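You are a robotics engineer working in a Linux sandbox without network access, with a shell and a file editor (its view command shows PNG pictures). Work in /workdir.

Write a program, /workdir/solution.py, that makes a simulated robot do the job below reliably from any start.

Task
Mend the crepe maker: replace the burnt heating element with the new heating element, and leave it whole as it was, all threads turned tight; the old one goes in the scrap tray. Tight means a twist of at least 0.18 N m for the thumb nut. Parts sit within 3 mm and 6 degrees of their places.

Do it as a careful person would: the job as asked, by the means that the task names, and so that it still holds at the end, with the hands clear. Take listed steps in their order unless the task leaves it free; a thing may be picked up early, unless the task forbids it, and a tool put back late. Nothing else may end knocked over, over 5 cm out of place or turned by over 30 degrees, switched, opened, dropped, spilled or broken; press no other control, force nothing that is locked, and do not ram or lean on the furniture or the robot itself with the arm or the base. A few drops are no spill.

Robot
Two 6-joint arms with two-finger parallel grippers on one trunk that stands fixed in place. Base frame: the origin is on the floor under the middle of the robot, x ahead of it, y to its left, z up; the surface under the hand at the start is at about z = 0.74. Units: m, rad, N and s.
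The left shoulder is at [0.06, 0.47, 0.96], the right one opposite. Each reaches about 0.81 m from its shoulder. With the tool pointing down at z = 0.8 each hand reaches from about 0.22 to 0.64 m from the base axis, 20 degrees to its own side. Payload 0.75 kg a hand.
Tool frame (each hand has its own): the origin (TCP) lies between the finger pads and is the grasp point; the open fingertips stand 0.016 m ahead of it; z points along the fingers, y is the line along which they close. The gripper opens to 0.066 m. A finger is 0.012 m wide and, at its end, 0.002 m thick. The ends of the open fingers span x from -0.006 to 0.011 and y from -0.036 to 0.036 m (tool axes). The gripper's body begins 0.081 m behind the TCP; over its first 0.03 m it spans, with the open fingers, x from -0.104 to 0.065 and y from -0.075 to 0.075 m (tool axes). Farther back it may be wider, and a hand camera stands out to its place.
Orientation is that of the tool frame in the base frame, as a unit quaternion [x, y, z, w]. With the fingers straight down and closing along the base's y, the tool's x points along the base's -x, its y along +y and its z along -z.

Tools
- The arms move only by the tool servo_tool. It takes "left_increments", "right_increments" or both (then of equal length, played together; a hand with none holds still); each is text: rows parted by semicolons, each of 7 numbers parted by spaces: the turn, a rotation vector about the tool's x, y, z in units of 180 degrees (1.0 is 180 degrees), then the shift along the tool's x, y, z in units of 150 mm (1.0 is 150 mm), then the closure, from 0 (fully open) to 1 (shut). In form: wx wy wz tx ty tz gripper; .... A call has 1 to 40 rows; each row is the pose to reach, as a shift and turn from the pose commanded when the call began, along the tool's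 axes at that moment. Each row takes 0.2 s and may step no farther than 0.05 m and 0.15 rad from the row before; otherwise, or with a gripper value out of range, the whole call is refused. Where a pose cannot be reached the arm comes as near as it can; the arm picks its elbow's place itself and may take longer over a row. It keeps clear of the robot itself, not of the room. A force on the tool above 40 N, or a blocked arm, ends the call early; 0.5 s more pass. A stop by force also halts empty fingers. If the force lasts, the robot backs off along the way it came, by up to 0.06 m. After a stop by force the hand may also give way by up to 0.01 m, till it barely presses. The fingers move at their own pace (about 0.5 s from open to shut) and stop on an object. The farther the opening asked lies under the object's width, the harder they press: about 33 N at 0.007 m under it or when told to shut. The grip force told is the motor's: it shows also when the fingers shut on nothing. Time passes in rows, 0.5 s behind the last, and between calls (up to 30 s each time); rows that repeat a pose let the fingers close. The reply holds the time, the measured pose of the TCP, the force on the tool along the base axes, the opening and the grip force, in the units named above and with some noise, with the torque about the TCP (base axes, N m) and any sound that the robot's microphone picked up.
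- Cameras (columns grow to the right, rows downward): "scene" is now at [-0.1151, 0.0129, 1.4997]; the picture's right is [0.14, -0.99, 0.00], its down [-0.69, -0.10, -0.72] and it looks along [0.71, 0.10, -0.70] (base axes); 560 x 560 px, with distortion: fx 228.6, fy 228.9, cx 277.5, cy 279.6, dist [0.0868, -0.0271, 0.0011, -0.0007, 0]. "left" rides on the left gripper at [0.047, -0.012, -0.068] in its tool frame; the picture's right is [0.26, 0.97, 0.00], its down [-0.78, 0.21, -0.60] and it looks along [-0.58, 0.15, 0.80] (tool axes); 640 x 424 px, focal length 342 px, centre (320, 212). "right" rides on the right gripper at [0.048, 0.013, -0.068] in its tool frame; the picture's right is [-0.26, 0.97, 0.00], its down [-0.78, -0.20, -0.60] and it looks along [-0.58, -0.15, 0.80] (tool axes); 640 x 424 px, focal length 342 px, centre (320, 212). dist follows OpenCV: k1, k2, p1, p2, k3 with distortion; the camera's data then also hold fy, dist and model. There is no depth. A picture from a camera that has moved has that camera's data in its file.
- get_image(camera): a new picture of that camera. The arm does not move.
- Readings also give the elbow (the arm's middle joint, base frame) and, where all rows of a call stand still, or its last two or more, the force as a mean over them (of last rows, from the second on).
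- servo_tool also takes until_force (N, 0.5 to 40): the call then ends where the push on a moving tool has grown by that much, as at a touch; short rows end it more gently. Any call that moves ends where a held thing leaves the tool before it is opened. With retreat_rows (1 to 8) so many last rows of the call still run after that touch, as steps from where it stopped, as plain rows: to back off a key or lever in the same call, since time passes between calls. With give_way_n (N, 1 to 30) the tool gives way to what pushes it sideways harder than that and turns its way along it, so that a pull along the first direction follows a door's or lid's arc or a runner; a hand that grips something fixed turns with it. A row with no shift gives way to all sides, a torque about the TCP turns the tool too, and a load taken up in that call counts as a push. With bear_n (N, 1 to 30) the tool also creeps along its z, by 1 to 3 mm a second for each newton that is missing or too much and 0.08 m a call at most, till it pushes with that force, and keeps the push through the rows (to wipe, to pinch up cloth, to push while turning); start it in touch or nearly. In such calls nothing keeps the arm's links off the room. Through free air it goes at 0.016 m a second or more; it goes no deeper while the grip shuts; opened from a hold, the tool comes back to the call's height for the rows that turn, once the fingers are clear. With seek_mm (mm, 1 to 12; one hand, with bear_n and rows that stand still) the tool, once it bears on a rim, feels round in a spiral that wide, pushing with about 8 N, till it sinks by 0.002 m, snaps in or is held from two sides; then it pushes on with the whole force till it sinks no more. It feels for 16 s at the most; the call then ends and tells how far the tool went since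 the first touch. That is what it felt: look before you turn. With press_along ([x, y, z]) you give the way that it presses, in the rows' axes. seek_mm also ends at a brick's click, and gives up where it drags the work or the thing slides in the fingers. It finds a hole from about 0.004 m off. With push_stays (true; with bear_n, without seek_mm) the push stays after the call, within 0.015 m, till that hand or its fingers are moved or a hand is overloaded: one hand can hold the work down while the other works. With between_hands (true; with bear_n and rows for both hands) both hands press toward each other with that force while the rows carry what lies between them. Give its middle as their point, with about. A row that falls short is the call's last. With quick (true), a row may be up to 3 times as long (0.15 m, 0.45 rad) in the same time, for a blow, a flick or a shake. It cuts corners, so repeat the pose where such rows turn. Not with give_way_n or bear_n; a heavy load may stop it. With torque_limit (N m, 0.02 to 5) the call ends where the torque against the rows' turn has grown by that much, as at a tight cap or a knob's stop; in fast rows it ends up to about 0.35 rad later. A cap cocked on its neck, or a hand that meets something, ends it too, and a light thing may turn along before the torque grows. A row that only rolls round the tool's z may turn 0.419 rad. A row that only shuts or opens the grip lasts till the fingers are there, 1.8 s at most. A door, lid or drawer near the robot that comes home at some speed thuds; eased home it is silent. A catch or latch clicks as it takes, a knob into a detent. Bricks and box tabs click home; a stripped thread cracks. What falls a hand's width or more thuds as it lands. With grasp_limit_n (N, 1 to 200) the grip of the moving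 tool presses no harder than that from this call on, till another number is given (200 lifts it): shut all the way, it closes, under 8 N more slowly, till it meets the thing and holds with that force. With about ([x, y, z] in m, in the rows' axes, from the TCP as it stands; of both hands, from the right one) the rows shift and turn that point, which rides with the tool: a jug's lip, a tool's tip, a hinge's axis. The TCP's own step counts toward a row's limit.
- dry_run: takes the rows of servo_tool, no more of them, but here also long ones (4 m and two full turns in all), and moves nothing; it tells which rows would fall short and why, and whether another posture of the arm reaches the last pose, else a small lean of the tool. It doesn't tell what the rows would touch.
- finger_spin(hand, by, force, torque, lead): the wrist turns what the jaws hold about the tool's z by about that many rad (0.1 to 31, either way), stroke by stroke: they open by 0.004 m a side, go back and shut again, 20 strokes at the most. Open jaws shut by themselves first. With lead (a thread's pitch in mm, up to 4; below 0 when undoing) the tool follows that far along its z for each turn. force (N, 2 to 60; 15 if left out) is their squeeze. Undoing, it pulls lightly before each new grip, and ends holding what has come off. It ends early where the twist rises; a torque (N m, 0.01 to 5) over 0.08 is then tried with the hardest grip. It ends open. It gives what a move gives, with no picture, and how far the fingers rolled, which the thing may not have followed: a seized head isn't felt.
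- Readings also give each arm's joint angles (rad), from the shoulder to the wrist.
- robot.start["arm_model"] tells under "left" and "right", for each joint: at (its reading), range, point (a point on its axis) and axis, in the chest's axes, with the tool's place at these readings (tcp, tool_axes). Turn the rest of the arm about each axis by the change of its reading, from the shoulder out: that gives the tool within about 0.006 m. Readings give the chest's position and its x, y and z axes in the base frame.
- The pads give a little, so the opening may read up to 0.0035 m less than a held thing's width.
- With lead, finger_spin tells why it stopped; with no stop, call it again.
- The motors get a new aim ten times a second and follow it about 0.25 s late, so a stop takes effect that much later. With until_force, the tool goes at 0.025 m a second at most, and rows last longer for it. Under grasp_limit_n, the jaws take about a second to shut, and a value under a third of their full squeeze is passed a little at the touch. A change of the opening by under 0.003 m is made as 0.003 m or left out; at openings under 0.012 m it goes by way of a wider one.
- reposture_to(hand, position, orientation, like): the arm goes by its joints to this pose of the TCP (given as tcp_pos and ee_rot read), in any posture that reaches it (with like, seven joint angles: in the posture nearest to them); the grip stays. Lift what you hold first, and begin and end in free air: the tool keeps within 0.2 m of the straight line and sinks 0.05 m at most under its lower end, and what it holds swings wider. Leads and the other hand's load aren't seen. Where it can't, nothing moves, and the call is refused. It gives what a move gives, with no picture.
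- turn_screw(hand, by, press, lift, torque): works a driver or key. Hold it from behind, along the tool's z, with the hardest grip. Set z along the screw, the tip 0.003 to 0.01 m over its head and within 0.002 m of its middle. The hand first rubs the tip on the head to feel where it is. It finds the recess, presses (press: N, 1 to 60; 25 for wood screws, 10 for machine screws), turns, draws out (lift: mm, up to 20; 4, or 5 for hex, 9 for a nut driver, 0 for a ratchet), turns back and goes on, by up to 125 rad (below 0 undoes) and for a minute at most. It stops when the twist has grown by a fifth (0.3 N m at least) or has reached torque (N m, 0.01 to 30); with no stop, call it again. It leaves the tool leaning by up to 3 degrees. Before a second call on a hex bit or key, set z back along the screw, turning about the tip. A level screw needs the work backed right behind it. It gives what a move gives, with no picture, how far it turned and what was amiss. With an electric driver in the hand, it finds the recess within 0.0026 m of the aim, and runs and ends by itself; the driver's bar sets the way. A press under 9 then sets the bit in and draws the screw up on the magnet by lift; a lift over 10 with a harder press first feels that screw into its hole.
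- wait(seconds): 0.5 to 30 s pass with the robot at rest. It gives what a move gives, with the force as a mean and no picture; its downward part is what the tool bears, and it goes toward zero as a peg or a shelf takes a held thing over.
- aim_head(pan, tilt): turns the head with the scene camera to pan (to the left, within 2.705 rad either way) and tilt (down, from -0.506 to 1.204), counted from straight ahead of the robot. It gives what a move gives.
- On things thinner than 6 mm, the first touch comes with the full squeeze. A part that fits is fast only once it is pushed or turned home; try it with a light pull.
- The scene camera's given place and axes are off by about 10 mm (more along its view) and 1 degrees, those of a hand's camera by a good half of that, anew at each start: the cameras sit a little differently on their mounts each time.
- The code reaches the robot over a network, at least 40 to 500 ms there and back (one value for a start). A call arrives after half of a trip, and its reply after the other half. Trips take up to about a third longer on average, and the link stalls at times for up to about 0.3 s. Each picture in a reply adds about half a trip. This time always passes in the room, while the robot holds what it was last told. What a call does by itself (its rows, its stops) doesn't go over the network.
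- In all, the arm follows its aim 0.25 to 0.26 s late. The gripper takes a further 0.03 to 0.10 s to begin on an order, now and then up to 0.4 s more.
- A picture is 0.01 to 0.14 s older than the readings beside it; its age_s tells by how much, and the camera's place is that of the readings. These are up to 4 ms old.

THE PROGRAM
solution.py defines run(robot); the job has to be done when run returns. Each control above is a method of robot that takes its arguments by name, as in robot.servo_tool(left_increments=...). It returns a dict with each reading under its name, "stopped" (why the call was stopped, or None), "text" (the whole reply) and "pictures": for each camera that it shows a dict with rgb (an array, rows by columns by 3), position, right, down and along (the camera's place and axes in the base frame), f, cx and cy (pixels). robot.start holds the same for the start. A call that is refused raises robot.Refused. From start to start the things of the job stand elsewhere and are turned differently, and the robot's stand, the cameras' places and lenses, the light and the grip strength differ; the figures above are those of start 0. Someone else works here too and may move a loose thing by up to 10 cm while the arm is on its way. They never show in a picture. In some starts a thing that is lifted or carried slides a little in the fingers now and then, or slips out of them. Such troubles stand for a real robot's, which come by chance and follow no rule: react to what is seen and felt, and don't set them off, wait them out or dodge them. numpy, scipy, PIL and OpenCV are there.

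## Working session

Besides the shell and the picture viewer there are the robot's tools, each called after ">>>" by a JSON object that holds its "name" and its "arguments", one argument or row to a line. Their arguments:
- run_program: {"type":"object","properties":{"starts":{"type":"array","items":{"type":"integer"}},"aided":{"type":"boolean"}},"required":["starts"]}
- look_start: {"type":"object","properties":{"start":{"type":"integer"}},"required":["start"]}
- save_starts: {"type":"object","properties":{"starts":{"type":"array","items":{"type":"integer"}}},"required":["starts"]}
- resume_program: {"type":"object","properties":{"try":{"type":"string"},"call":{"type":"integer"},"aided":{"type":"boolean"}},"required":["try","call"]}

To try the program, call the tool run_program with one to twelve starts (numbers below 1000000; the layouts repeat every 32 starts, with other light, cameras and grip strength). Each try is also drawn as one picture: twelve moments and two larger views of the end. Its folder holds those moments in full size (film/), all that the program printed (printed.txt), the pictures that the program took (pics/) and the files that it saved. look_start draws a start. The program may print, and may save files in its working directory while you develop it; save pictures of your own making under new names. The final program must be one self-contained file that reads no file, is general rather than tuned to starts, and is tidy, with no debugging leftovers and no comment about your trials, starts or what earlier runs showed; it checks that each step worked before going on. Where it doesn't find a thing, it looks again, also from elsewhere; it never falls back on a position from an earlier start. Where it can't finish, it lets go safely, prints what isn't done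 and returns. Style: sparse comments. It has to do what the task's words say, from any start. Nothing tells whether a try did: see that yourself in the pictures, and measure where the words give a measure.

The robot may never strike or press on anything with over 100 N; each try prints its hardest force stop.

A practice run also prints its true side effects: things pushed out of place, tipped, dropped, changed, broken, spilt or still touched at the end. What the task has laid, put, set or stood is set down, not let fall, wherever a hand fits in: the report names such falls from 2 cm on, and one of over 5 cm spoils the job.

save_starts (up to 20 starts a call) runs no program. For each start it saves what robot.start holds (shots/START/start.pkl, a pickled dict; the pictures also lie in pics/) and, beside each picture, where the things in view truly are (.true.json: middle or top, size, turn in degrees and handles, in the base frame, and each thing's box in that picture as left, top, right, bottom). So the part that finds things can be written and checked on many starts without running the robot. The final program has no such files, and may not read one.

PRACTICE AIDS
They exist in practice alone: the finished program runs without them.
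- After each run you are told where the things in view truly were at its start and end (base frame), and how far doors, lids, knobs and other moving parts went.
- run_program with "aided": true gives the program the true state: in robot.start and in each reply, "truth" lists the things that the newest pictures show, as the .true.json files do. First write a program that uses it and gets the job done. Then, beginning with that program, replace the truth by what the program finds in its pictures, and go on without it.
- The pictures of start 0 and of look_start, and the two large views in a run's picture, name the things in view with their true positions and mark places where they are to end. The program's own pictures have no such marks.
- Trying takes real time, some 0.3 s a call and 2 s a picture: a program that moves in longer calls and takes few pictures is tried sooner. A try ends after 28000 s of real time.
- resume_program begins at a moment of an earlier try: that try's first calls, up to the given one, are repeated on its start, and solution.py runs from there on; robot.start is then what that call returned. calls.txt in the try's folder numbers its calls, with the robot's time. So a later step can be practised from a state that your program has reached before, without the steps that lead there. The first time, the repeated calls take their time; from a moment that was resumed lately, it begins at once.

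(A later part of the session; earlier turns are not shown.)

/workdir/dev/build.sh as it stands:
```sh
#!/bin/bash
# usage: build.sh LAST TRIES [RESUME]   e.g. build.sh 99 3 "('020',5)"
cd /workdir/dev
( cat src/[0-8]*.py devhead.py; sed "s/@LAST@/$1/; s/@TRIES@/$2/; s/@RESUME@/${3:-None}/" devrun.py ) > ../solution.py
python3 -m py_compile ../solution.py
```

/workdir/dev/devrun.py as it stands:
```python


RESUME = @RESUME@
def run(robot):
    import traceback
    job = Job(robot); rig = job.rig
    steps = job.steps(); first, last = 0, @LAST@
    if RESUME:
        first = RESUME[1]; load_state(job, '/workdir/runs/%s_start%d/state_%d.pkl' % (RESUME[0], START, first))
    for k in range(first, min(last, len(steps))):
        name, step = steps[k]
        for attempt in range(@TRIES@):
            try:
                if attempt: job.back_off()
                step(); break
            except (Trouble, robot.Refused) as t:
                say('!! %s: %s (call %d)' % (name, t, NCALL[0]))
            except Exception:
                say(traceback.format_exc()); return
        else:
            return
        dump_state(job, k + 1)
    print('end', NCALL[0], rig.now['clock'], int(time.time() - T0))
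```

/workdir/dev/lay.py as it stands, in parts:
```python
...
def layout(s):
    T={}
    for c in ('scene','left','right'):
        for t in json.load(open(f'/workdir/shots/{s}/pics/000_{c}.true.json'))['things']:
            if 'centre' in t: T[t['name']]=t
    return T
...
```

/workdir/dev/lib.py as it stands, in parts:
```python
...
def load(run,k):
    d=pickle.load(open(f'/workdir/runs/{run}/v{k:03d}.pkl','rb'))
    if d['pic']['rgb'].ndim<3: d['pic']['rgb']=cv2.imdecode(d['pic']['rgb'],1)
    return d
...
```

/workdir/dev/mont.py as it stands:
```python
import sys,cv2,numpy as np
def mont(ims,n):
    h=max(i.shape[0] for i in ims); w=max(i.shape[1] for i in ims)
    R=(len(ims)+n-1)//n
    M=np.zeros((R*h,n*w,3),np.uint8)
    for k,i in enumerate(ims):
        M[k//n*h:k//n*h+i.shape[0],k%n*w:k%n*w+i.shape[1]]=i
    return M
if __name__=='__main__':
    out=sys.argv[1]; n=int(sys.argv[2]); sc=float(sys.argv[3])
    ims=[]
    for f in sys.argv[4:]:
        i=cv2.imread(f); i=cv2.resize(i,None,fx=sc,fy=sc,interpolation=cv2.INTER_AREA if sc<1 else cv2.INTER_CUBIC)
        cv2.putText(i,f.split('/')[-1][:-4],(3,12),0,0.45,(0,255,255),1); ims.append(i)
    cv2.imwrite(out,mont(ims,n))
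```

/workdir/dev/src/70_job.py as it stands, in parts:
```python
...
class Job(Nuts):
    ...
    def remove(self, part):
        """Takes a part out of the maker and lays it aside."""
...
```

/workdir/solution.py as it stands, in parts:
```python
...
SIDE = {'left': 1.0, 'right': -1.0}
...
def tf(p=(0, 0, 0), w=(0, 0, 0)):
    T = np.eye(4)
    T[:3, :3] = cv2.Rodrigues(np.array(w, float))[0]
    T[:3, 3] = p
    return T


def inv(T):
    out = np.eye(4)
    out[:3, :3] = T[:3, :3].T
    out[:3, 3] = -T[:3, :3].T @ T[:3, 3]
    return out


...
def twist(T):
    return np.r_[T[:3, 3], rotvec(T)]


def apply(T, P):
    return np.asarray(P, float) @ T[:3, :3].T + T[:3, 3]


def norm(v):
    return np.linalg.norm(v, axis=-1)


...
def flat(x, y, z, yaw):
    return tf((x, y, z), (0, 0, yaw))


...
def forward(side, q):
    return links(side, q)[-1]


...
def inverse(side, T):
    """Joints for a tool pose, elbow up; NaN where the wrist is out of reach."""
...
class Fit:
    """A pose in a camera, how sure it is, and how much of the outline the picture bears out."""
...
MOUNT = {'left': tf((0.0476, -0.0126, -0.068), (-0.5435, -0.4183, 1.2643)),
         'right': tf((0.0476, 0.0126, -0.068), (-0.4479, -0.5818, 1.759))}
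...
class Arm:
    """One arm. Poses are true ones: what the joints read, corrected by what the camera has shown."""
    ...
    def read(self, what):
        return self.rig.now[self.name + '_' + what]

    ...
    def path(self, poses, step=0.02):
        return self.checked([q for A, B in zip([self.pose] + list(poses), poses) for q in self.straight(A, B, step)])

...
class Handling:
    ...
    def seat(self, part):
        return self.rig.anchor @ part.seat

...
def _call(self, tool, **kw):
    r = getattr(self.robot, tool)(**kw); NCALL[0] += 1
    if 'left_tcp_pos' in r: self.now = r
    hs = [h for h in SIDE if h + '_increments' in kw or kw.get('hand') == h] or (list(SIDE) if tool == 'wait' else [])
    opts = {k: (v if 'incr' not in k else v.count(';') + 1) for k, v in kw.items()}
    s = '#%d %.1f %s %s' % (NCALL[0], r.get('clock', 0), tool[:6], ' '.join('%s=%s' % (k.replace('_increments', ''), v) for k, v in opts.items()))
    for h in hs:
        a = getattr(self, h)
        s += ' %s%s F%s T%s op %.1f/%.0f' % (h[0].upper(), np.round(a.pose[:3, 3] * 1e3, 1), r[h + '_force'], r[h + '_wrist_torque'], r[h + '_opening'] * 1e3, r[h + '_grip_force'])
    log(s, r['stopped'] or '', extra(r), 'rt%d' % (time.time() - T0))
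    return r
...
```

```bash
cd /workdir/dev; cat src/65_nuts* src/70_job* src/90_run*; cat sim.py lib.py vm.py
```

```text
# ---------------------------------------------------------------- the thumb nuts

ROLL_END = 2.85
PERCH, STUD_TIP = 6 * MM, 14 * MM
ASTRIDE = 0.04
ORIGIN = np.zeros(3)


def rolled(A, angle, shift=0.0):
    n = int(abs(angle) / 0.415) + 1
    return [up(shift * k / n) @ A @ rz(angle * k / n) for k in range(1, n + 1)]


class Nuts(Handling):
    def over(self, nut, roll, lift=0.0):
        """The left hand upright round a nut, its last joint at roll."""
        T = tips(apply(nut.pose, nut.spot) + lift * Z)
        return T @ tf(PAD) @ rz(self.left.solve(T)[5] - roll) @ tf(-PAD)

    def straddle(self, nut, roll):
        arm = self.left
        self.alone(arm)
        nut.pose = self.seat(nut)
        arm.grip = closure(ASTRIDE)
        arm.swing(self.over(nut, roll, 0.026), CLEAR)
        pic = self.see(arm)
        if not self.spot(arm, pic, nut, TRACKED * (2, 2, 2, 1, 1, 1), 40, self.seat(nut)):
            raise Trouble('the %s is not on its stud' % nut.name)
        arm.line(self.over(nut, roll), step=0.012)

    def centre(self, nut, roll):
        """Brings the open fingers round a nut, and tells how far it stands over its seat."""
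        arm = self.left
        if abs(arm.q[5] - roll) > 0.5 or arm.opening < ASTRIDE - 0.005:
            arm.fingers(ASTRIDE)
            self.straddle(nut, roll)
        if not self.spot(arm, arm.look(), nut, TRACKED * (1.5, 1.5, 1.5, 1, 1, 1)):
            raise Trouble('the %s is not on its stud' % nut.name)
        for _ in range(3):
            if np.all(np.abs(apply(inv(arm.pose) @ nut.pose, nut.spot) - PAD) < [0.002, 0.003, 0.002]):
                break
            arm.line(self.over(nut, roll))
        log('risen %.1f' % ((nut.pose - self.seat(nut))[2, 3] * 1e3))
        return (nut.pose - self.seat(nut))[2, 3]

    def on_axis(self, nut):
        """The command that puts the hand's axis on the nut's."""
        return tf((nut.pose - self.left.pose)[:3, 3] * (1, 1, 0)) @ self.left.read_pose()

    def stroke(self, nut, angle, back=True):
        """Shuts the fingers and turns; then opens them and turns back."""
        A = self.on_axis(nut)
        steps = [0.0, A] + rolled(A, angle, 0.001 if angle < 0 else -0.002)
        nut.pose = up(-angle / (2 * np.pi) * 0.9 * MM) @ nut.pose
        return self.rig.play({self.left: steps + ([ASTRIDE] + rolled(steps[-1], -angle) if back else [])})

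    def turn_back(self, angle):
        self.rig.play({self.left: [ASTRIDE] + rolled(self.left.aim, angle)})

    def unscrew(self, nut):
        arm = self.left
        self.straddle(nut, -ROLL_END)
        for count in range(16):
            risen = self.centre(nut, -ROLL_END)
            nearly = count >= 6 or (risen > 5.5 * MM and count > 0)
            if not self.stroke(nut, -2 * ROLL_END, back=not nearly) or not nearly:
                continue
            if self.holds(arm, nut):
                arm.line(up(0.007) @ arm.pose, free=False)
                say('lift', count, arm.read('force'))
                if arm.read('force')[2] > -9:
                    self.attach(arm, nut, tf(apply(arm.pose, PAD) - nut.spot))
                    return self.lift(arm)
                self.rig.ease(arm)
            self.turn_back(2 * ROLL_END)
        raise Trouble('the %s does not come off' % nut.name)

    def perch(self, nut):
        """Sets a nut on its stud, the camera looking across the maker."""
        arm, inward = self.left, -np.sign(nut.seat[0, 3])
        self.offer(nut, self.seat(nut) @ rz(np.pi / 2 - 0.8 * inward if inward else 0.8), STUD_TIP)
        self.slip_on({arm: ORIGIN}, STUD_TIP)
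        self.sink({arm: ORIGIN}, PERCH - MM)
        nut.pose, nut.fitted, arm.load = tf(arm.load_pose[:3, 3]), True, None
        self.rig.ease(arm)
        self.turn_back(arm.q[5] - ROLL_END)

    def wind(self, nut):
        """A slow stroke; where it meets resistance, twists on as hard as the grip allows and tells the torque."""
        arm, A = self.left, self.on_axis(nut)
        self.rig.play({arm: [0.0, A]})
        turns = [up(-0.001) @ A @ rz(2 * ROLL_END * k / 30) for k in range(1, 31)]
        if self.rig.play({arm: turns}, torque_limit=0.12):
            self.turn_back(-2 * ROLL_END)
            return 0.0
        torque = 0.0
        while torque < 0.45 and self.holds(arm, nut) and len(turns) > 26 and arm.q[5] > -ROLL_END:
            self.rig.play({arm: [arm.aim @ rz(0.05)]})
            torque, turns = max(torque, arm.read('wrist_torque')[2]), turns[1:]
        self.turn_back(arm.q[5] - ROLL_END)
        return torque

    def tighten(self, nut):
        torque = 0.0
        for count in range(16):
            risen = self.centre(nut, ROLL_END)
            friction = min(abs(self.left.read('wrist_torque')[2]), 0.14) if count else 0.14
            if torque > friction + 0.22 and risen < 1.2 * MM:
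                say('tight', nut.name, count, torque, friction, '%.1f' % (risen * 1e3))
                return self.left.line(up(0.035) @ self.left.pose)
            if risen > 1.5 * MM and count < 7:
                self.stroke(nut, 2 * ROLL_END)
            else:
                torque = self.wind(nut)
        raise Trouble('the %s does not get tight' % nut.name)


# ---------------------------------------------------------------- the job

EAR = 0.13
PLUG_MOUTH, BAR_MOUTHS, PLATE_MOUTH = 11 * MM, (23.5 * MM, 11.5 * MM), 19.5 * MM
OVER_STUDS = 0.07


def ears(M):
    return apply(M, [(-EAR, 0, 0), (EAR, 0, 0)])


def towed(M, g, goal):
    """The poses that the maker takes while its ear on the side g is drawn straight to goal."""
    ear, tail, way = apply(M, (g * EAR, 0, 0)), apply(M, (-g * 0.2, 0, 0)), []
    for p in np.linspace(ear, goal, int(norm(goal - ear) / 0.012) + 2)[1:]:
        ahead = unit(p - tail)
        tail = p - (0.2 + EAR) * ahead
        way.append(flat(*(p - EAR * ahead), np.arctan2(g * ahead[1], g * ahead[0])))
    return way


class Job(Nuts):
    def prepare(self):
        for arm in self.arms:
            arm.grip = 0.0
        stands = [(0.36, 0.42), (0.3, 0.3), (0.34, 0.55)]
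        self.rig.move({arm: arm.route(down((0.36, 0.42 * arm.side, 0.97))) for arm in self.arms}, free=True)
        for arm in self.arms:
            for x, y in stands[1:]:
                if arm.find_mount():
                    break
                arm.swing(down((x, y * arm.side, 0.97), 0.6 * arm.side))
        self.find_maker()
        self.home = self.rig.anchor if self.home is None else self.home
        self.survey(self.new, self.tray)

    # sliding the maker

    def tow_plan(self, goal):
        """Which ear to take, how, and where to draw it, to bring the maker nearer to goal."""
        M = self.rig.anchor
        room = self.room_beside([apply(p.pose, p.foot) for p in self.lying()])
        least = min(room[cells(apply(P, MAKER_FOOT))].min() for P in (M, goal))
        misses = dict(zip((-1, 1), ears(goal) - ears(M)))
        for share, g in ((s, g) for s in (1, 0.7, 0.4) for g in sorted(misses, key=lambda g: -norm(misses[g]))):
            end = apply(M, (g * EAR, 0, 0)) + share * misses[g]
            way = towed(M, g, end)
            foot = np.array([apply(P, MAKER_FOOT) for P in way])
            if norm(share * misses[g]) < 0.014 or room[cells(foot)].min() < min(least - 0.004, 0.008):
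                continue
            for pitch in np.arange(0, 0.65, 0.1) if self.table.over(foot, 0.05).all() else ():
                grip = tips((g * EAR, 0, 0.104), 0, pitch)
                if all(self.left.reaches(P @ grip, raised(P @ grip), spare=0.7) for P in (M, way[-1])):
                    return g, grip, end
        return None

    def tow(self, g, grip, end):
        arm = self.left
        self.alone(arm)
        arm.grip = closure(0.056)
        arm.swing(up(0.035) @ self.rig.anchor @ grip, CLEAR)
        self.see(arm, need=True)
        M = self.rig.anchor
        arm.line(M @ grip, step=0.012)
        arm.settle(M @ grip, 0.003)
        arm.fingers(0)
        if abs(arm.opening - 0.0355) > 0.005:
            raise Trouble('the fingers missed the ear of the plate')
        way = [up(0.004) @ P @ grip for P in towed(M, g, end)]
        if self.rig.play({arm: arm.path(way)}):
            short = (way[-1] - arm.pose)[:3, 3] * (1, 1, 0)
            self.rig.play({arm: [tf(short * t) @ arm.aim for t in (0.4, 0.8, 1.1)]})
        say('tow', g, '%.0f' % (tilt_of(grip) / DEG), np.round((way[-1] - arm.pose)[:3, 3] * 1e3), arm.read('force'))
        self.rig.ease(arm)
        arm.fingers(0.056)
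        self.rig.set_anchor(towed(M, g, np.r_[apply(arm.pose, PAD)[:2], TABLE])[-1])
        arm.line(up(0.04) @ self.rig.anchor @ grip)
        self.see(arm, need=True, moved=True)

    def slide(self, goal, good_enough):
        for _ in range(7):
            log('slide', mmdeg(self.rig.anchor), mmdeg(goal))
            if good_enough():
                return True
            plan = self.tow_plan(goal)
            if plan is None:
                return False
            self.tow(*plan)
        return good_enough()

    def draw_near(self):
        """Slides the maker to where the left hand reaches all of it from above and both hands reach its handles."""
        if not self.workable(self.rig.anchor, 0.8):
            bench = self.bench()
            if bench is None:
                raise Trouble('there is no room to work on the maker')
            self.slide(bench, lambda: norm(ears(bench) - ears(self.rig.anchor)).max() < 0.06 and self.workable(self.rig.anchor, 0.8))
            self.survey()
        self.plan_parks()
        for distance, turn in ((0.3, 0.0), (0.2, 0.5)):
            if self.face(self.right, apply(self.rig.anchor, (0.1, 0, 0.1)), distance, turn):
                self.see(self.right)

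    def slide_back(self):
        near = lambda limit: norm(ears(self.home) - ears(self.rig.anchor)).max() < limit
        if not self.slide(self.home, lambda: near(0.025)) and not near(0.05):
            raise Trouble('the maker is not back where it stood')

    def plan_parks(self):
        parks = next(filter(None, (self.parks(self.rig.anchor, spare) for spare in (1.0, 0.7, 0.4))), None)
        if parks is None:
            raise Trouble('there is no room to lay the parts aside')
        for part, place in parks.items():
            part.park = place
        log('parks', {p.name: mmdeg(P)[[0, 1, 5]].tolist() for p, P in parks.items()})

    # the plate

    def take_plate(self, other_end):
        """Takes the plate by both handles, each hand after its own look."""
        plate, seen = self.plate, {}
        if plate.astray:
            self.search(plate)
        if plate.fitted:
            plate.pose = self.seat(plate)
        plate.pose = plate.pose @ rz(np.pi * (plate.pose[1, 0] > 0))
        for arm in self.arms[::-1]:
            grips = (self.handle_grip(arm, plate.pose, other_end, spare=spare) for spare in (1.0, 0.6, 0.2))
            grip = next((G for G in grips if G is not None), None)
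            if grip is None:
                raise Trouble('a handle of the plate is out of reach')
            arm.grip = 0.0
            arm.swing(plate.pose @ grip @ up(-0.07), CLEAR)
            for back in (0.025, 0.0):
                pic = self.see(arm, need=plate.fitted)
                if plate.fitted:
                    plate.pose = self.seat(plate)
                elif not self.spot(arm, pic, plate, reach=40):
                    plate.astray = True
                    raise Trouble('the plate is not where it lay')
                arm.line(plate.pose @ grip @ up(-back), step=0.012)
            arm.settle(plate.pose @ grip, 0.002)
            seen[arm] = plate.pose
        self.rig.play({arm: [0.0] for arm in self.arms})
        if not all(self.holds(arm, plate) for arm in self.arms):
            raise Trouble('the fingers missed a handle of the plate')
        for arm in self.arms:
            self.attach(arm, plate, seen[arm])

    def carry_plate(self, place, hover):
        """Lifts the plate over the studs, carries it and brings it down to hover over a place."""
        P = self.borne(self.holes)
        if P[2, 3] < self.seat(self.plate)[2, 3] + OVER_STUDS - 0.01:
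            self.bring(self.holes, up(0.022) @ P)
        top = self.seat(self.plate)[2, 3] + OVER_STUDS
        self.bring(self.holes, flat(*P[:2, 3], top, yaw_of(P)), step=0.018)
        for places in ([], [flat(*place[:2, 3], top, yaw_of(place))]):
            if places:
                self.bring(self.holes, *places, step=0.022)
            for arm in self.arms:
                self.see(arm)
            log('plate', mmdeg(self.borne(self.holes)), [arm.read('force') for arm in self.arms])
        self.bring(self.holes, up(hover) @ place, step=0.018)
        for arm in self.arms:
            self.see(arm)

    def leave_plate(self, place):
        self.bring(self.holes, up(-0.002) @ place, free=False)
        self.plate.pose = self.borne(self.holes)
        log('plate down', mmdeg(inv(place) @ self.plate.pose), [arm.read('force') for arm in self.arms])
        self.rig.ease(*self.arms)
        for arm in self.arms:
            arm.load = None
        self.rig.play({arm: [OPEN] for arm in self.arms})
        self.rig.move({arm: arm.path([arm.pose @ up(-0.04)]) for arm in self.arms}, free=True)

    @property
    def holes(self):
        return {arm: np.array([-arm.side * EAR, 0, 0.031]) for arm in self.arms}

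    def plate_off(self):
        plate = self.plate
        if not self.left.load:
            self.take_plate(plate.park)
        self.carry_plate(plate.park, 0.014)
        self.leave_plate(plate.park)
        plate.astray = not self.spot(self.left, self.left.look(), plate)

    def plate_on(self):
        plate = self.plate
        if not self.left.load:
            self.take_plate(self.seat(plate))
        self.carry_plate(self.seat(plate), PLATE_MOUTH + 0.022)
        self.slip_on(self.holes, PLATE_MOUTH)
        self.leave_plate(self.seat(plate))
        plate.fitted = True
        if not all([self.check_seated(arm, plate) for arm in self.arms]):
            say('plate not seated')

    # the inside

    def remove(self, part):
        """Takes a part out of the maker and lays it aside."""
        arm = self.left
        if part.fitted and part.shape is NUT:
            self.unscrew(part)
        elif part.fitted:
            part.pose = self.seat(part)
            self.take(arm, part, part.grips[0])
            if part is self.old:
                self.unplug()
            arm.line(up(0.03) @ arm.pose, step=0.008, free=False)
            self.lift(arm, 0.02)
        if arm.load:
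            self.lay(arm, [part.park])
        if part.astray:
            self.search(part)

    def unplug(self):
        arm, P = self.left, self.left.pose
        for force in (12, 20, 28, 36, 44, 52):
            self.rig.move({arm: [blend(arm.aim, arm.pressing(P, force * Z), t) for t in (0.5, 1)]})
            say('pull', force, arm.read('force'), np.round((arm.pose - P)[:3, 3] * 1e3, 1))
            if (arm.pose - P)[2, 3] > 0.005:
                return
        raise Trouble('the burnt element does not come out')

    def plug_in(self):
        arm, new = self.left, self.new
        self.offer(new, self.seat(new), PLUG_MOUTH + 0.01)
        self.slip_on({arm: new.spot}, PLUG_MOUTH, oriented=True)
        P = arm.placing(self.seat(new))
        for force in (8, 16, 24, 30, 35):
            self.rig.play({arm: [blend(arm.aim, arm.pressing(P, -force * Z), t) for t in (0.33, 0.66, 1)]})
            self.see(arm)
            say('push', force, arm.read('force'), np.round(self.offset(arm, new.spot) * 1e3, 1), extra(self.rig.now))
            if force > 20 and self.offset(arm, new.spot)[2] < MM:
                return self.leave_seated(arm)
        raise Trouble('the new element does not go home')

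    def bar_on(self):
        arm, bar = self.left, self.bar
        self.offer(bar, self.seat(bar), BAR_MOUTHS[0])
        for mouth in BAR_MOUTHS:
            self.slip_on({arm: ORIGIN}, mouth, oriented=True)
        self.bring({arm: ORIGIN}, up(-MM) @ self.seat(bar), free=False)
        self.leave_seated(arm)

    def screw_on(self, nut):
        if not nut.fitted:
            self.perch(nut)
        self.tighten(nut)

    def tray_places(self):
        """Poses of an element that lies flat in the tray, those nearest to its middle first."""
        shifts = sorted(((x, y, 0.004) for x in (0, -0.012, 0.012) for y in (0, -0.012, 0.012)), key=lambda s: norm(np.array(s)))
        return [self.tray.pose @ tf(shift) @ rz(yaw) @ tf((0, 0.006, 0)) for shift in shifts for yaw in np.arange(24) * np.pi / 12]

    def scrap(self):
        self.search(self.tray)
        self.transfer(self.old, self.tray_places())
        if self.old.astray:
            self.search(self.old)
        inside = apply(inv(self.tray.pose) @ self.old.pose, np.vstack([hoops(76), patch(20, -88, -62)]))
        say('in tray', np.abs(inside).max(0))
        if np.abs(inside[:, :2]).max() > 0.11:
            raise Trouble('the burnt element does not lie inside the tray')

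    def steps(self):
        left, right, inner = self.nuts
        return [('find the maker and the parts', self.prepare),
                ('draw the maker within reach', self.draw_near),
                ('lay the new element ready', lambda: self.transfer(self.new, [self.new.park])),
                ('take the left thumb nut off', lambda: self.remove(left)),
                ('take the right thumb nut off', lambda: self.remove(right)),
                ('lift the plate off', self.plate_off),
                ('take the inner thumb nut off', lambda: self.remove(inner)),
                ('take the clamp bar off', lambda: self.remove(self.bar)),
                ('pull the burnt element out', lambda: self.remove(self.old)),
                ('plug the new element in', self.plug_in),
                ('put the clamp bar back', self.bar_on),
                ('screw the inner thumb nut tight', lambda: self.screw_on(inner)),
                ('put the plate back', self.plate_on),
                ('screw the left thumb nut tight', lambda: self.screw_on(left)),
                ('screw the right thumb nut tight', lambda: self.screw_on(right)),
                ('lay the burnt element in the scrap tray', self.scrap),
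                ('slide the maker back', self.slide_back),
                ('take the hands away', lambda: self.rest(*self.arms))]

    def back_off(self):
        """After a mishap: stops pressing, opens empty hands and lifts them clear."""
        self.rig.ease(*self.arms)
        if all(arm.load for arm in self.arms):
            return
        for arm in self.arms:
            if arm.load is self.plate:
                arm.line(up(TABLE + 0.005 - arm.load_pose[2, 3]) @ arm.pose, step=0.008)
                arm.load = None
            if not arm.load and arm.grip > 0.9:
                arm.fingers(OPEN if arm.opening > 0.045 else 0.048)
            if arm.pose[2, 3] < CLEAR - 0.01:
                self.rig.play({arm: arm.path([raised(arm.pose)])})


def run(robot):
    job = Job(robot)
    steps = job.steps()
    while steps:
        for attempt in range(4):
            try:
                if attempt:
                    job.back_off()
                steps[0][1]()
                break
            except (Trouble, robot.Refused) as trouble:
                print('%s: %s' % (steps[0][0], trouble))
        else:
            break
        steps.pop(0)
    print('Not done: ' + '; '.join(name for name, _ in steps) if steps else 'Done.')
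"""Kinematic stand-in: runs solution.py against an ideal robot to catch programming errors."""
import sys,os,pickle,json,numpy as np,types
from scipy.spatial.transform import Rotation as Rot
start=int(sys.argv[1]); os.makedirs(f'/tmp/sim_start{start}',exist_ok=True); os.chdir(f'/tmp/sim_start{start}')
for f in os.listdir('.'): os.remove(f)
S=types.ModuleType('s'); exec(compile(open('/workdir/solution.py').read(),'solution.py','exec'),S.__dict__)
sys.path.insert(0,'/workdir/dev'); from lay import layout
class Refused(Exception): pass
class Robot:
    Refused=Refused
    def __init__(s):
        s.start=pickle.load(open(f'/workdir/shots/{start}/start.pkl','rb')); s.start['truth']=list(layout(start).values())
        s.T={h:S.tf(s.start[h+'_tcp_pos'],Rot.from_quat(s.start[h+'_ee_rot']).as_rotvec()) for h in S.SIDE}; s.op={h:.066 for h in S.SIDE}; s.t=0; s.C=dict(s.T)
    def reply(s,**k):
        r=dict(s.start); r.update(text='',stopped=None,clock=s.t,**k)
        for h in S.SIDE:
            r[h+'_tcp_pos']=list(s.T[h][:3,3]); r[h+'_ee_rot']=list(Rot.from_matrix(s.T[h][:3,:3]).as_quat()); r[h+'_opening']=s.op[h]
            r[h+'_joint angles']=list(np.insert(S.inverse(S.SIDE[h],s.T[h]),2,0))
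        return r
    def servo_tool(s,**k):
        n=0
        for h in S.SIDE:
            if h+'_increments' not in k: continue
            rows=[np.array(r.split(),float) for r in k[h+'_increments'].split(';')]; A=s.C[h]; B=A; qr=S.inverse(S.SIDE[h],s.T[h]); n=len(rows); q0=S.inverse(S.SIDE[h],A)
            assert n<=40
            for r in rows:
                C=A@S.tf(r[3:6]*.15,r[:3]*np.pi); d=S.twist(S.inv(B)@C); B=C; q=S.inverse(S.SIDE[h],C)
                assert S.norm(d[:3])<=.05 and (S.norm(d[3:])<=.15 or (S.norm(d[3:5])<.003 and abs(d[5])<.419)),(h,d)
                assert np.all(q>S.LOW-.1) and np.all(q<S.HIGH+.1) and np.abs(q-q0).max()<.6,(h,q,q0); q0=q; qr=np.clip(qr,q-S.FRICTION*.9,q+S.FRICTION*.9)
            s.C[h]=B; s.T[h]=S.forward(S.SIDE[h],qr); s.op[h]=max(.0265,.066*(1-r[6]))
        s.t+=.2*n+.7
        return s.reply()
    def get_image(s,camera):
        p=dict(s.start['pictures'][camera])
        if camera in S.SIDE:
            C=s.T[camera]@S.MOUNT[camera]; p.update(position=C[:3,3],right=C[:3,0],down=C[:3,1],along=C[:3,2])
        return s.reply(pictures={camera:p})
    def wait(s,seconds): s.t+=seconds; return s.reply()
    def aim_head(s,**k): return s.reply()
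S.find=lambda pic,shape,T,*a,**k:S.Fit(S.inv(pic.pose)@T,np.eye(6)*1e6,1.,200.)
S.Arm.find_mount=lambda s:True
S.say=S.log
S.Handling.holds=lambda *a:True
S.things=lambda *a:[]
_ls=S.load_state
def ls(job,path):
    m=_ls(job,path); rig=job.rig
    for h in S.SIDE: r.T[h]=r.C[h]=getattr(rig,h).aim
    rig.now=r.reply(); return m
S.load_state=ls
r=Robot(); S.run(r); print(start,'ok',round(r.t),'s',S.NCALL)
import glob, pickle, json, sys, os, time
sys.path.insert(0,'/workdir/dev')
from mont import mont
for _f in sorted(glob.glob('/workdir/dev/src/*.py')): exec(compile(open(_f).read(),_f,'exec'))
np.set_printoptions(precision=4, suppress=True, linewidth=200)
def load(run,k):
    d=pickle.load(open(f'/workdir/runs/{run}/v{k:03d}.pkl','rb'))
    if d['pic']['rgb'].ndim<3: d['pic']['rgb']=cv2.imdecode(d['pic']['rgb'],1)
    return d
log=say=lambda *a:None
def mmdeg(T): return np.round(twist(T) * [1e3, 1e3, 1e3, 1 / DEG, 1 / DEG, 1 / DEG], 1)
def draw(pic,items,sc=1.5,label='',crop=None):
    im=(255*(pic.rgb[...,::-1]/255.)**0.7).astype(np.uint8)
    im=cv2.resize(im,None,fx=sc,fy=sc,interpolation=cv2.INTER_CUBIC)
    for it in items:
        shape,T,col=it[:3]
        uv=outline(pic,shape,T,it[3] if len(it)>3 else ())[2]
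        for u in uv: cv2.circle(im,tuple(np.round(((u+.5)*sc-.5)*16).astype(int)),10,col,-1,cv2.LINE_AA,4)
    if crop is not None: im=im[int(crop[1]*sc):int(crop[3]*sc),int(crop[0]*sc):int(crop[2]*sc)].copy()
    cv2.putText(im,label,(3,14),0,0.5,(0,255,255),1)
    return im
def tool_of(d,h): return tf(d['last'][h+'_tcp_pos'],Rotation.from_quat(d['last'][h+'_ee_rot']).as_rotvec())
def handpic(run,k,mask=True):
    d=load(run,k); pic=Picture(d['pic']); h=d['cam']; s=SIDE[h]; e=d['error']
    q=inverse(s,tool_of(d,h)); pic.tool=forward(s,q+e[:6]); pic.pose=pic.tool@tf(e[6:9],e[9:])@d['mount']
    if mask: mask_fingers(pic,d['mount'],d['last'][h+'_opening'])
    pic.d=d
    return pic
def npics(run): return len(glob.glob(f'/workdir/runs/{run}/v*.pkl'))
def state(run,n): return pickle.load(open(f'/workdir/runs/{run}/state_{n}.pkl','rb'))
def moves(run):
    out=[]
    with open(f'/workdir/runs/{run}/moves.pkl','rb') as f:
        try:
            while True: out.append(pickle.load(f))
        except EOFError: return out
def plot(series,title='',size=(460,300)):
    im=np.full((size[1],size[0],3),255,np.uint8); al=np.vstack([np.c_[x,y] for x,y in series]); lo,hi=np.nanmin(al,0),np.nanmax(al,0)+1e-9
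    P=lambda x,y:(int(10+(x-lo[0])/(hi[0]-lo[0])*(size[0]-20)),int(size[1]-10-(y-lo[1])/(hi[1]-lo[1])*(size[1]-30)))
    cv2.line(im,P(lo[0],0),P(hi[0],0),(200,200,200));cv2.line(im,P(0,lo[1]),P(0,hi[1]),(200,200,200))
    for (x,y),c in zip(series,((200,0,0),(0,0,220),(0,150,0),(0,150,200))):
        for a,b in zip(x,y):
            if np.isfinite(a+b): cv2.circle(im,P(a,b),2,c,-1)
    cv2.putText(im,'%s x %.3g..%.3g y %.3g..%.3g'%(title,lo[0],hi[0],lo[1],hi[1]),(3,14),0,.45,(0,0,0)); return im
import sys,pickle,cv2,numpy as np
sys.path.insert(0,'/workdir/dev'); from mont import mont
run=sys.argv[1]; n=int(sys.argv[2]); sc=float(sys.argv[3]); ims=[]
for k in sys.argv[4:]:
    d=pickle.load(open(f'/workdir/runs/{run}/v{int(k):03d}.pkl','rb'))
    im=(255*(d['pic']['rgb'][...,::-1]/255.)**0.7).astype(np.uint8)
    im=cv2.resize(im,None,fx=sc,fy=sc,interpolation=cv2.INTER_AREA if sc<1 else cv2.INTER_CUBIC)
    cv2.putText(im,k,(3,14),0,0.5,(0,255,255),1); ims.append(im)
cv2.imwrite('/workdir/pics/a.png',mont(ims,n))
```

View /workdir/start0/pics/000_scene.png

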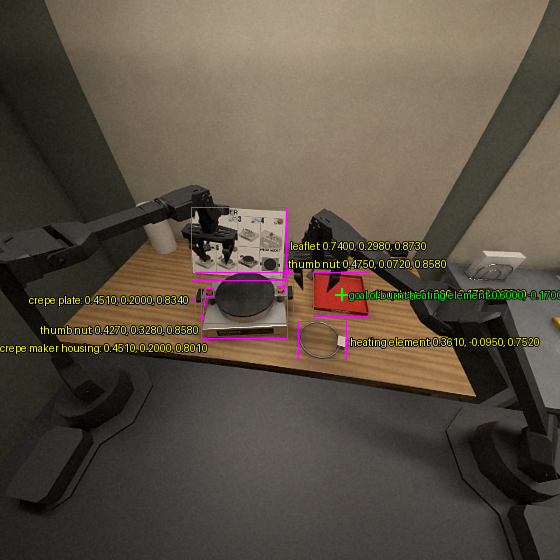

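```bash
cd /workdir/dev; cat lay.py mont.py; python3 -c "
from lay import layout
import json
for k,v in layout(0).items(): print(k, json.dumps(v)[:300])
"; ls ../runs; head -c 3000 ../runs/014_start14/log.txt
```

```text
import json,numpy as np,cv2,pickle
def layout(s):
    T={}
    for c in ('scene','left','right'):
        for t in json.load(open(f'/workdir/shots/{s}/pics/000_{c}.true.json'))['things']:
            if 'centre' in t: T[t['name']]=t
    return T
if __name__=='__main__':
    ims=[]
    for s in range(32):
        T=layout(s); im=np.full((200,380,3),255,np.uint8)
        P=lambda p:(int(190-p[1]*260),int(235-p[0]*260))
        for sd in (1,-1): cv2.circle(im,P((.06,.47*sd)),int(.58*260),(200,200,200),1)
        cv2.line(im,P((.25,1)),P((.25,-1)),(0,120,200),1)
        for n,col in (('crepe maker housing',(0,0,0)),('crepe plate',(120,120,120)),('heating element',(255,0,0)),('scrap tray',(0,0,255)),('leaflet',(0,160,0))):
            if n not in T: continue
            t=T[n]; a=np.radians(t['yaw']); R=np.array([[np.cos(a),-np.sin(a)],[np.sin(a),np.cos(a)]])
            c=np.array([(-1,-1),(1,-1),(1,1),(-1,1)])*np.array(t['size'][:2])/2@R.T+t['centre'][:2]
            cv2.polylines(im,[np.array([P(p) for p in c])],True,col,1)
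        cv2.putText(im,str(s),(3,14),0,.5,(0,0,0),1); cv2.rectangle(im,(0,0),(379,199),(0,0,0)); ims.append(im)
    cv2.imwrite('pics/a.png',np.vstack([np.hstack(ims[i:i+4]) for i in range(0,32,4)]))
import sys,cv2,numpy as np
def mont(ims,n):
    h=max(i.shape[0] for i in ims); w=max(i.shape[1] for i in ims)
    R=(len(ims)+n-1)//n
    M=np.zeros((R*h,n*w,3),np.uint8)
    for k,i in enumerate(ims):
        M[k//n*h:k//n*h+i.shape[0],k%n*w:k%n*w+i.shape[1]]=i
    return M
if __name__=='__main__':
    out=sys.argv[1]; n=int(sys.argv[2]); sc=float(sys.argv[3])
    ims=[]
    for f in sys.argv[4:]:
        i=cv2.imread(f); i=cv2.resize(i,None,fx=sc,fy=sc,interpolation=cv2.INTER_AREA if sc<1 else cv2.INTER_CUBIC)
        cv2.putText(i,f.split('/')[-1][:-4],(3,12),0,0.45,(0,255,255),1); ims.append(i)
    cv2.imwrite(out,mont(ims,n))
crepe maker housing {"name": "crepe maker housing", "centre": [0.451, 0.2, 0.801], "size": [0.3, 0.24, 0.123], "yaw": -79.0, "tilt": 0, "foot_top_z": [0.74, 0.863], "box": [433, 0, 593, 239]}
heating element {"name": "heating element", "centre": [0.361, -0.095, 0.752], "size": [0.152, 0.164, 0.025], "yaw": -8.0, "tilt": 0, "foot_top_z": [0.74, 0.765], "box": [186, 0, 379, 123]}
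crepe plate {"name": "crepe plate", "centre": [0.451, 0.2, 0.834], "size": [0.354, 0.219, 0.042], "yaw": -79.0, "tilt": 0, "foot_top_z": [0.813, 0.855], "box": [455, 0, 640, 216]}
thumb nut {"name": "thumb nut", "centre": [0.475, 0.072, 0.858], "size": [0.028, 0.028, 0.018], "yaw": -79.0, "tilt": 0, "foot_top_z": [0.849, 0.867]}
leaflet {"name": "leaflet", "centre": [0.74, 0.298, 0.873], "size": [0.42, 0.193, 0.265], "yaw": -88.0, "tilt": 0, "foot_top_z": [0.74, 1.005], "box": [498, 237, 640, 424]}
scrap tray {"name": "scrap tray", "centre": [0.6, -0.17, 0.751], "size": [0.22, 0.215, 0.022], "yaw": -90.0, "tilt": 0, "foot_top_z": [0.74, 0.762], "box": [198, 162, 393, 316]}
002_start1
004_start0
005_start0
006_start0
006_start2
006_start20
006_start23
006_start3
006_start8
007_start0
008_start0
009_start0
010_start20
010_start8
011_start0
011_start13
011_start14
011_start15
011_start17
011_start24
011_start7
011_start8
012_start13
013_start15
014_start14
#189 pic 1 left
maker 0.96 1115 60 [ 1.4 -0.2 -0.  -0.  -0.  -0. ] [ 0.  -0.   0.  -0.  -0.1 -0. ]
#190 388.1 servo_ left=14 L[412.7 266.9 876. ] F[0.8, -0.5, 2.6] T[0.05, -0.01, 0.03] op 39.8/0   rt1497
#191 pic 2 left
maker 0.98 810 12 [-0.1 -0.3 -0.   0.  -0.   0. ] [ 0.1 -0.1 -0.2 -0.  -0.1  0. ]
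#192 390.7 servo_ left=3 L[412.6 267.8 850.5] F[0.5, -0.9, 1.6] T[-0.01, 0.04, -0.01] op 39.8/0   rt1506
#193 pic 3 left
spot inner nut 0.94 151 [-0.1  0.2  0.   0.2 -0.2 -0. ]
risen 0.0
#194 399.2 servo_ left=31 L[414.4 267.5 850.3] F[2.0, -1.0, -0.1] T[0.07, -0.03, 0.05] op 40.0/0   rt1548
#195 pic 4 left
spot inner nut 0.92 148 [-0.2 -0.  -0.1  0.1 -0.2 -0. ]
#196 401.4 servo_ left=1 L[413.2 268.1 849.7] F[5.5, -2.5, -2.0] T[-0.04, -0.04, 0.11] op 40.0/0   rt1557
risen 0.8
#197 408.9 servo_ left=31 L[412.9 268.7 850.7] F[0.7, -0.5, -0.7] T[0.01, 0.05, 0.13] op 40.3/0   rt1597
#198 pic 5 left
spot inner nut 0.94 150 [ 0.3  0.1  0.1 -0.  -0.2 -0. ]
risen 1.8
#199 417.6 servo_ left=31 L[413.3 268.1 851.5] F[-1.1, 0.7, 0.0] T[0.0, -0.06, 0.03] op 39.8/0   rt1636
#200 pic 6 left
spot inner nut 0.93 150 [-0.2 -0.1  0.   0.   0.  -0. ]
risen 2.7
#201 426.2 servo_ left=31 L[413.7 267.6 852.6] F[2.6, -0.7, -0.8] T[-0.01, -0.01, 0.08] op 39.8/0   rt1669
#202 pic 7 left
spot inner nut 0.89 144 [ 0.2  0.  -0.3 -0.1  0.1 -0. ]
#203 428.4 servo_ left=1 L[412.  269.  852.1] F[5.9, -3.1, -1.9] T[0.03, -0.02, 0.05] op 39.8/0   rt1676
risen 3.3
#204 435.9 servo_ left=31 L[413.4 268.3 853.3] F[0.0, 0.7, -1.7] T[-0.04, -0.06, 0.09] op 40.3/0   rt1707
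#205 pic 8 left
spot inner nut 0.92 147 [-0.1  0.   0.2 -0.  -0.4 -0. ]
risen 4.4
#206 444.5 servo_ left=31 L[414.1 267.6 854.3] F[1.5, -0.2, -0.6] T[0.01, 0.04, 0.08] op 39.8/0   rt1742
#207 pic 9 left
spot inner nut 0.97 155 [-0.  -0.1 -0.2 -0.  -0.1 -0. ]
#208 446.7 servo_ left=1 L[412.3 268.6 854.2] F[7.1, -1.9, -2.3] T[0.08, 0.01, 0.09] op 39.8/0   rt1748
risen 5.1
#209 451.0 servo_ left=16 L[413.7 269.7 855.3] F[-0.1, 1.6, 0.7] T[-0.02, -0.09, -0.11] op 26.4/33   rt1777
#210 pic 10 left
load 0.88 98 [ 1.9 -0.3 25.5] tilt 0.5
maker 0.93 398 12 [-0.1 -0.  -0.   0.   0.  -0. ] [-0.1  0.2  0.1  0.1  0.2 -0.1]
teach inner nut [-1.2  1.5  5.5 -0.4  0.4 -0.5]
#211 453.3 servo_ left=1 L[412.5 269.7 860.4] F[0.6, 0.2, -5.0] T[-0.05, 0.0, -0.06] op 26.4/34   rt1793
lift 6 [0.6, 0.2, -5.0] 10.6
#212 454.7 servo_ left=2 L[411.1 270.4 888.2] F[0.5, 0.0, -4.4] T[-0.05, -0.02, -0.05] op 26.4/33   rt1800
#213 456.1 servo_ left=2 L[410.8 269.6 875.6] F[1.0, -0.2, 1.2] T[0.06, 0.01, 0.04] op 26.4/33   rt1806
#214 pic 11 left
load 0.94 106 [ 2.2 -0.4 25.1] tilt 0.8
maker 0.93 465 12 [ 0.  -0.1  0.  -0.  -0.   0.1] [ 0.  -0.1  0.1 -0.1  0.   0. ]
#215 458.7 servo_ left=3 L[408.7 269.9 864.8] F[0.2, -0.8, 2.0] T[0.07, 0.05, 0.07] op 26.4/32   rt1815
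aim [  0.    3.1   0.  -11.8 -21.1   0. ] [-1.  1.  1.  1. -1. -1.]
#216 460.0 servo_ left=2 L[411.9 270.  862.8] F[-1.8, 0.8, 1.4] T[0.02, 0.09, 0.07] op 26.4/33   rt1821
aim [ 0.  -1.7  0
```

```bash
cd /workdir/dev; cat > sim.py <<'EOF'
"""Kinematic stand-in: runs solution.py against an ideal robot to catch programming errors."""
import sys,os,pickle,json,numpy as np,types
from scipy.spatial.transform import Rotation as Rot
start=int(sys.argv[1]); os.makedirs(f'/tmp/sim_start{start}',exist_ok=True); os.chdir(f'/tmp/sim_start{start}')
for f in os.listdir('.'): os.remove(f)
S=types.ModuleType('s'); exec(compile(open('/workdir/solution.py').read(),'solution.py','exec'),S.__dict__)
sys.path.insert(0,'/workdir/dev'); from lay import layout
class Refused(Exception): pass
J=[None]; L=layout(start)
tr=lambda n:S.flat(*L[n]['centre'][:2],S.TABLE,np.radians(L[n]['yaw']))
class Robot:
    Refused=Refused
    def __init__(s):
        s.start=pickle.load(open(f'/workdir/shots/{start}/start.pkl','rb')); s.start['truth']=list(L.values())
        s.T={h:S.tf(s.start[h+'_tcp_pos'],Rot.from_quat(s.start[h+'_ee_rot']).as_rotvec()) for h in S.SIDE}; s.op={h:.066 for h in S.SIDE}; s.t=0; s.C=dict(s.T); s.rows=0; s.low=[]
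    def reply(s,**k):
        r=dict(s.start); r.update(text='',stopped=None,clock=s.t); r.update(k)
        for h in S.SIDE:
            r[h+'_tcp_pos']=list(s.T[h][:3,3]); r[h+'_ee_rot']=list(Rot.from_matrix(s.T[h][:3,:3]).as_quat()); r[h+'_opening']=s.op[h]
            r[h+'_joint angles']=list(np.insert(S.inverse(S.SIDE[h],s.T[h]),2,0)); r[h+'_wrist_torque']=[0,0,0.5*(s.op[h]<.03)]
        return r
    def width(s,h):
        j=J[0]; p=S.apply(s.T[h],S.PAD); c=[(S.norm(S.apply(j.rig.anchor,(g*.13,0,.104))-p),.0355) for g in(-1,1) if j.plate.fitted and all(n.fitted for n in j.nuts) and s.op[h]>.05]
        arm=getattr(j.rig,h)
        if arm.load: return arm.load.width
        for part in j.parts[:-1]:
            P=j.seat(part) if part.fitted else part.pose
            if P is not None: c+=[(S.norm(S.apply(P,part.spot*(g,1,1))-p),part.width) for g in(-1,1)]
        d,w=min(c); return w if d<.012 else 0
    def servo_tool(s,**k):
        n=0
        for h in S.SIDE:
            if h+'_increments' not in k: continue
            rows=[np.array(r.split(),float) for r in k[h+'_increments'].split(';')]; A=s.C[h]; B=A; qr=S.inverse(S.SIDE[h],s.T[h]); n=len(rows); q0=S.inverse(S.SIDE[h],A)
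            assert n<=40
            if 'torque_limit' in k: rows=rows[:5]
            for r in rows:
                C=A@S.tf(r[3:6]*.15,r[:3]*np.pi); d=S.twist(S.inv(B)@C); B=C; q=S.inverse(S.SIDE[h],C)
                assert S.norm(d[:3])<=.05 and (S.norm(d[3:])<=.15 or (S.norm(d[3:5])<.003 and abs(d[5])<.419)),(h,d)
                assert np.all(q>S.LOW-.1) and np.all(q<S.HIGH+.1) and np.abs(q-q0).max()<.6,(h,q,q0); q0=q; qr=np.clip(qr,q-S.FRICTION*.9,q+S.FRICTION*.9)
            s.C[h]=B; s.T[h]=S.forward(S.SIDE[h],qr-getattr(J[0].rig,h).sag(qr)); o=.066*(1-r[6]); s.op[h]=o if o>0.001 else s.op[h] if s.op[h]<.028 else s.width(h)
        s.t+=.2*n+.7; s.rows+=n
        return s.reply(stopped='torque' if 'torque_limit' in k else None)
    def get_image(s,camera):
        p=dict(s.start['pictures'][camera])
        if camera in S.SIDE:
            C=s.T[camera]@S.MOUNT[camera]; p.update(position=C[:3,3],right=C[:3,0],down=C[:3,1],along=C[:3,2]); p['rgb']=p['rgb'][:40,:40]
        return s.reply(pictures={camera:p})
    def wait(s,seconds): s.t+=seconds; return s.reply()
    def aim_head(s,**k): return s.reply()
_find=S.find
def find(pic,shape,T,*a,**k):
    if pic.w==560 and J[0].home is None: return _find(pic,shape,T,*a,**k)
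    if shape is S.NUT and any(n.fitted and S.norm((J[0].seat(n)-T)[:3,3])<.02 for n in J[0].nuts): T=J[0].seat(min(J[0].nuts,key=lambda n:S.norm((J[0].seat(n)-T)[:3,3])))
    return S.Fit(S.inv(pic.pose)@T,np.eye(6)*1e6,1.,200.)
S.find=find
S.scan=lambda pic,shape,middle,*a,**k:[tr('crepe maker housing')] if pic.w==560 else [p.pose for p in J[0].parts if p.shape is shape and p.pose is not None and not p.fitted]
S.Arm.find_mount=lambda s:True
_rt=S.Job.read_table
def rt(s,pic):
    if s.home is None: s.rig.anchor=tr('crepe maker housing'); return _rt(s,pic)
    return s.table
S.Job.read_table=rt
_init=S.Job.__init__
def init(s,r): _init(s,r); J[0]=s
S.Job.__init__=init
r=Robot(); S.run(r); print(start,'ok',round(r.t),'s',S.NCALL,S.NPIC,r.rows)
EOF
cat > vm.py <<'EOF'
import sys,pickle,cv2,numpy as np
sys.path.insert(0,'/workdir/dev'); from mont import mont
run=sys.argv[1]; n=int(sys.argv[2]); sc=float(sys.argv[3]); ims=[]
for k in sys.argv[4:]:
    if '/' in k: run,k=k.split('/')
    d=pickle.load(open(f'/workdir/runs/{run}/v{int(k):03d}.pkl','rb')); im=d['pic']['rgb']
    if im.ndim<3: im=cv2.imdecode(im,1)
    im=(255*(im[...,::-1]/255.)**0.7).astype(np.uint8)
    im=cv2.resize(im,None,fx=sc,fy=sc,interpolation=cv2.INTER_AREA if sc<1 else cv2.INTER_CUBIC)
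    cv2.putText(im,run[4:]+' '+k,(3,14),0,0.5,(0,255,255),1); ims.append(im)
cv2.imwrite('/workdir/pics/a.png',mont(ims,n))
EOF
./build.sh 99 1; time python3 sim.py 0
```

```text
end 424 689.8000000000002 6
0 ok 690 s [424] [158] 2518
real	0m6.895s
user	0m6.649s
sys	0m0.231s
```

```bash
cd /workdir/dev; seq 1 31 | xargs -P2 -I{} sh -c 'python3 sim.py {} 2>&1 | grep -v "^end" | tail -n 8 | cut -c1-250' 
```

```text
2 ok 639 s [399] [149] 2320
1 ok 675 s [419] [156] 2454
  File "solution.py", line 1840, in _call
    r = getattr(self.robot, tool)(**kw); NCALL[0] += 1
  File "/workdir/dev/sim.py", line 40, in servo_tool
    assert np.all(q>S.LOW-.1) and np.all(q<S.HIGH+.1) and np.abs(q-q0).max()<.6,(h,q,q0); q0=q; qr=np.clip(qr,q-S.FRICTION*.9,q+S.FRICTION*.9)
           ^^^^^^^^^^^^^^^^^^^^^^^^^^^^^^^^^^^^^^^^^^^^^^^^^^^^^^^^^^^^^^^^^^^^
AssertionError: ('left', array([-0.3334,  0.1963,  2.5029,  2.1228,  0.2205, -2.4121]), array([-0.3333,  0.0829,  2.4899,  1.5126,  0.1826, -1.7901]))

3 ok 100 s [58] [18] 360
4 ok 634 s [393] [143] 2297
5 ok 640 s [399] [146] 2316
!! find the maker and the parts: the new element or the scrap tray cannot be found (call 15)
6 ok 23 s [15] [7] 92
  File "solution.py", line 1840, in _call
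    r = getattr(self.robot, tool)(**kw); NCALL[0] += 1
  File "/workdir/dev/sim.py", line 40, in servo_tool
    assert np.all(q>S.LOW-.1) and np.all(q<S.HIGH+.1) and np.abs(q-q0).max()<.6,(h,q,q0); q0=q; qr=np.clip(qr,q-S.FRICTION*.9,q+S.FRICTION*.9)
           ^^^^^^^^^^^^^^^^^^^^^^^^^^^^^^^^^^^^^^^^^^^^^^^^^^^^^^^^^^^^^^^^^^^^
AssertionError: ('left', array([-0.3151,  0.2237,  2.4517,  2.0591,  0.2018, -2.331 ]), array([-0.315 ,  0.1163,  2.4393,  1.4284,  0.1746, -1.6896]))

8 ok 91 s [50] [16] 334
  File "solution.py", line 1840, in _call
    r = getattr(self.robot, tool)(**kw); NCALL[0] += 1
  File "/workdir/dev/sim.py", line 40, in servo_tool
    assert np.all(q>S.LOW-.1) and np.all(q<S.HIGH+.1) and np.abs(q-q0).max()<.6,(h,q,q0); q0=q; qr=np.clip(qr,q-S.FRICTION*.9,q+S.FRICTION*.9)
           ^^^^^^^^^^^^^^^^^^^^^^^^^^^^^^^^^^^^^^^^^^^^^^^^^^^^^^^^^^^^^^^^^^^^
AssertionError: ('left', array([-0.3124,  0.226 ,  2.4485,  2.0696,  0.2011, -2.3366]), array([-0.3124,  0.1189,  2.4363,  1.438 ,  0.1727, -1.6947]))

7 ok 89 s [48] [16] 332
!! pull the burnt element out: there is no place within reach for the burnt element (call 200)
9 ok 383 s [200] [70] 1462
!! draw the maker within reach: there is no room to lay the parts aside (call 31)
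11 ok 49 s [31] [9] 168
!! pull the burnt element out: there is no place within reach for the burnt element (call 198)
10 ok 382 s [198] [70] 1464
!! pull the burnt element out: there is no place within reach for the burnt element (call 193)
12 ok 366 s [193] [68] 1391
!! pull the burnt element out: there is no place within reach for the burnt element (call 198)
13 ok 377 s [198] [70] 1437
  File "solution.py", line 1840, in _call
    r = getattr(self.robot, tool)(**kw); NCALL[0] += 1
  File "/workdir/dev/sim.py", line 40, in servo_tool
    assert np.all(q>S.LOW-.1) and np.all(q<S.HIGH+.1) and np.abs(q-q0).max()<.6,(h,q,q0); q0=q; qr=np.clip(qr,q-S.FRICTION*.9,q+S.FRICTION*.9)
           ^^^^^^^^^^^^^^^^^^^^^^^^^^^^^^^^^^^^^^^^^^^^^^^^^^^^^^^^^^^^^^^^^^^^
AssertionError: ('left', array([-0.283 ,  0.2804,  2.3447,  1.8677,  0.1619, -2.1071]), array([-0.283 ,  0.1837,  2.3332,  1.2131,  0.1658, -1.4439]))

15 ok 104 s [58] [18] 379
14 ok 675 s [419] [155] 2449
17 ok 702 s [444] [162] 2524
!! lay the new element ready: the new element cannot be brought to its place (call 37)
18 ok 61 s [37] [12] 217
19 ok 683 s [426] [160] 2486
!! lay the new element ready: the new element cannot be brought to its place (call 27)
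16 ok 46 s [27] [10] 171
!! find the maker and the parts: the new element or the scrap tray cannot be found (call 15)
21 ok 23 s [15] [7] 94
!! draw the maker within reach: there is no room to work on the maker (call 9)
22 ok 18 s [9] [4] 70
20 ok 687 s [424] [157] 2501
23 ok 647 s [405] [153] 2355
24 ok 698 s [441] [160] 2505
25 ok 640 s [397] [145] 2320
!! pull the burnt element out: there is no place within reach for the burnt element (call 189)
26 ok 364 s [189] [68] 1394
!! pull the burnt element out: there is no place within reach for the burnt element (call 188)
27 ok 373 s [188] [68] 1446
  File "solution.py", line 1840, in _call
    r = getattr(self.robot, tool)(**kw); NCALL[0] += 1
  File "/workdir/dev/sim.py", line 40, in servo_tool
    assert np.all(q>S.LOW-.1) and np.all(q<S.HIGH+.1) and np.abs(q-q0).max()<.6,(h,q,q0); q0=q; qr=np.clip(qr,q-S.FRICTION*.9,q+S.FRICTION*.9)
           ^^^^^^^^^^^^^^^^^^^^^^^^^^^^^^^^^^^^^^^^^^^^^^^^^^^^^^^^^^^^^^^^^^^^
AssertionError: ('left', array([-0.3144,  0.226 ,  2.4496,  2.0647,  0.2015, -2.3332]), array([-0.3144,  0.1188,  2.4373,  1.4341,  0.1737, -1.6921]))

28 ok 89 s [48] [16] 335
  File "solution.py", line 1840, in _call
    r = getattr(self.robot, tool)(**kw); NCALL[0] += 1
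  File "/workdir/dev/sim.py", line 40, in servo_tool
    assert np.all(q>S.LOW-.1) and np.all(q<S.HIGH+.1) and np.abs(q-q0).max()<.6,(h,q,q0); q0=q; qr=np.clip(qr,q-S.FRICTION*.9,q+S.FRICTION*.9)
           ^^^^^^^^^^^^^^^^^^^^^^^^^^^^^^^^^^^^^^^^^^^^^^^^^^^^^^^^^^^^^^^^^^^^
AssertionError: ('left', array([-0.1521,  0.3637,  2.1444,  2.0121,  0.108 , -2.1268]), array([-0.1521,  0.2958,  2.1344,  1.2387,  0.0977, -1.3497]))

30 ok 74 s [37] [13] 286
!! find the maker and the parts: the new element or the scrap tray cannot be found (call 15)
31 ok 22 s [15] [7] 90
29 ok 645 s [404] [147] 2324
```

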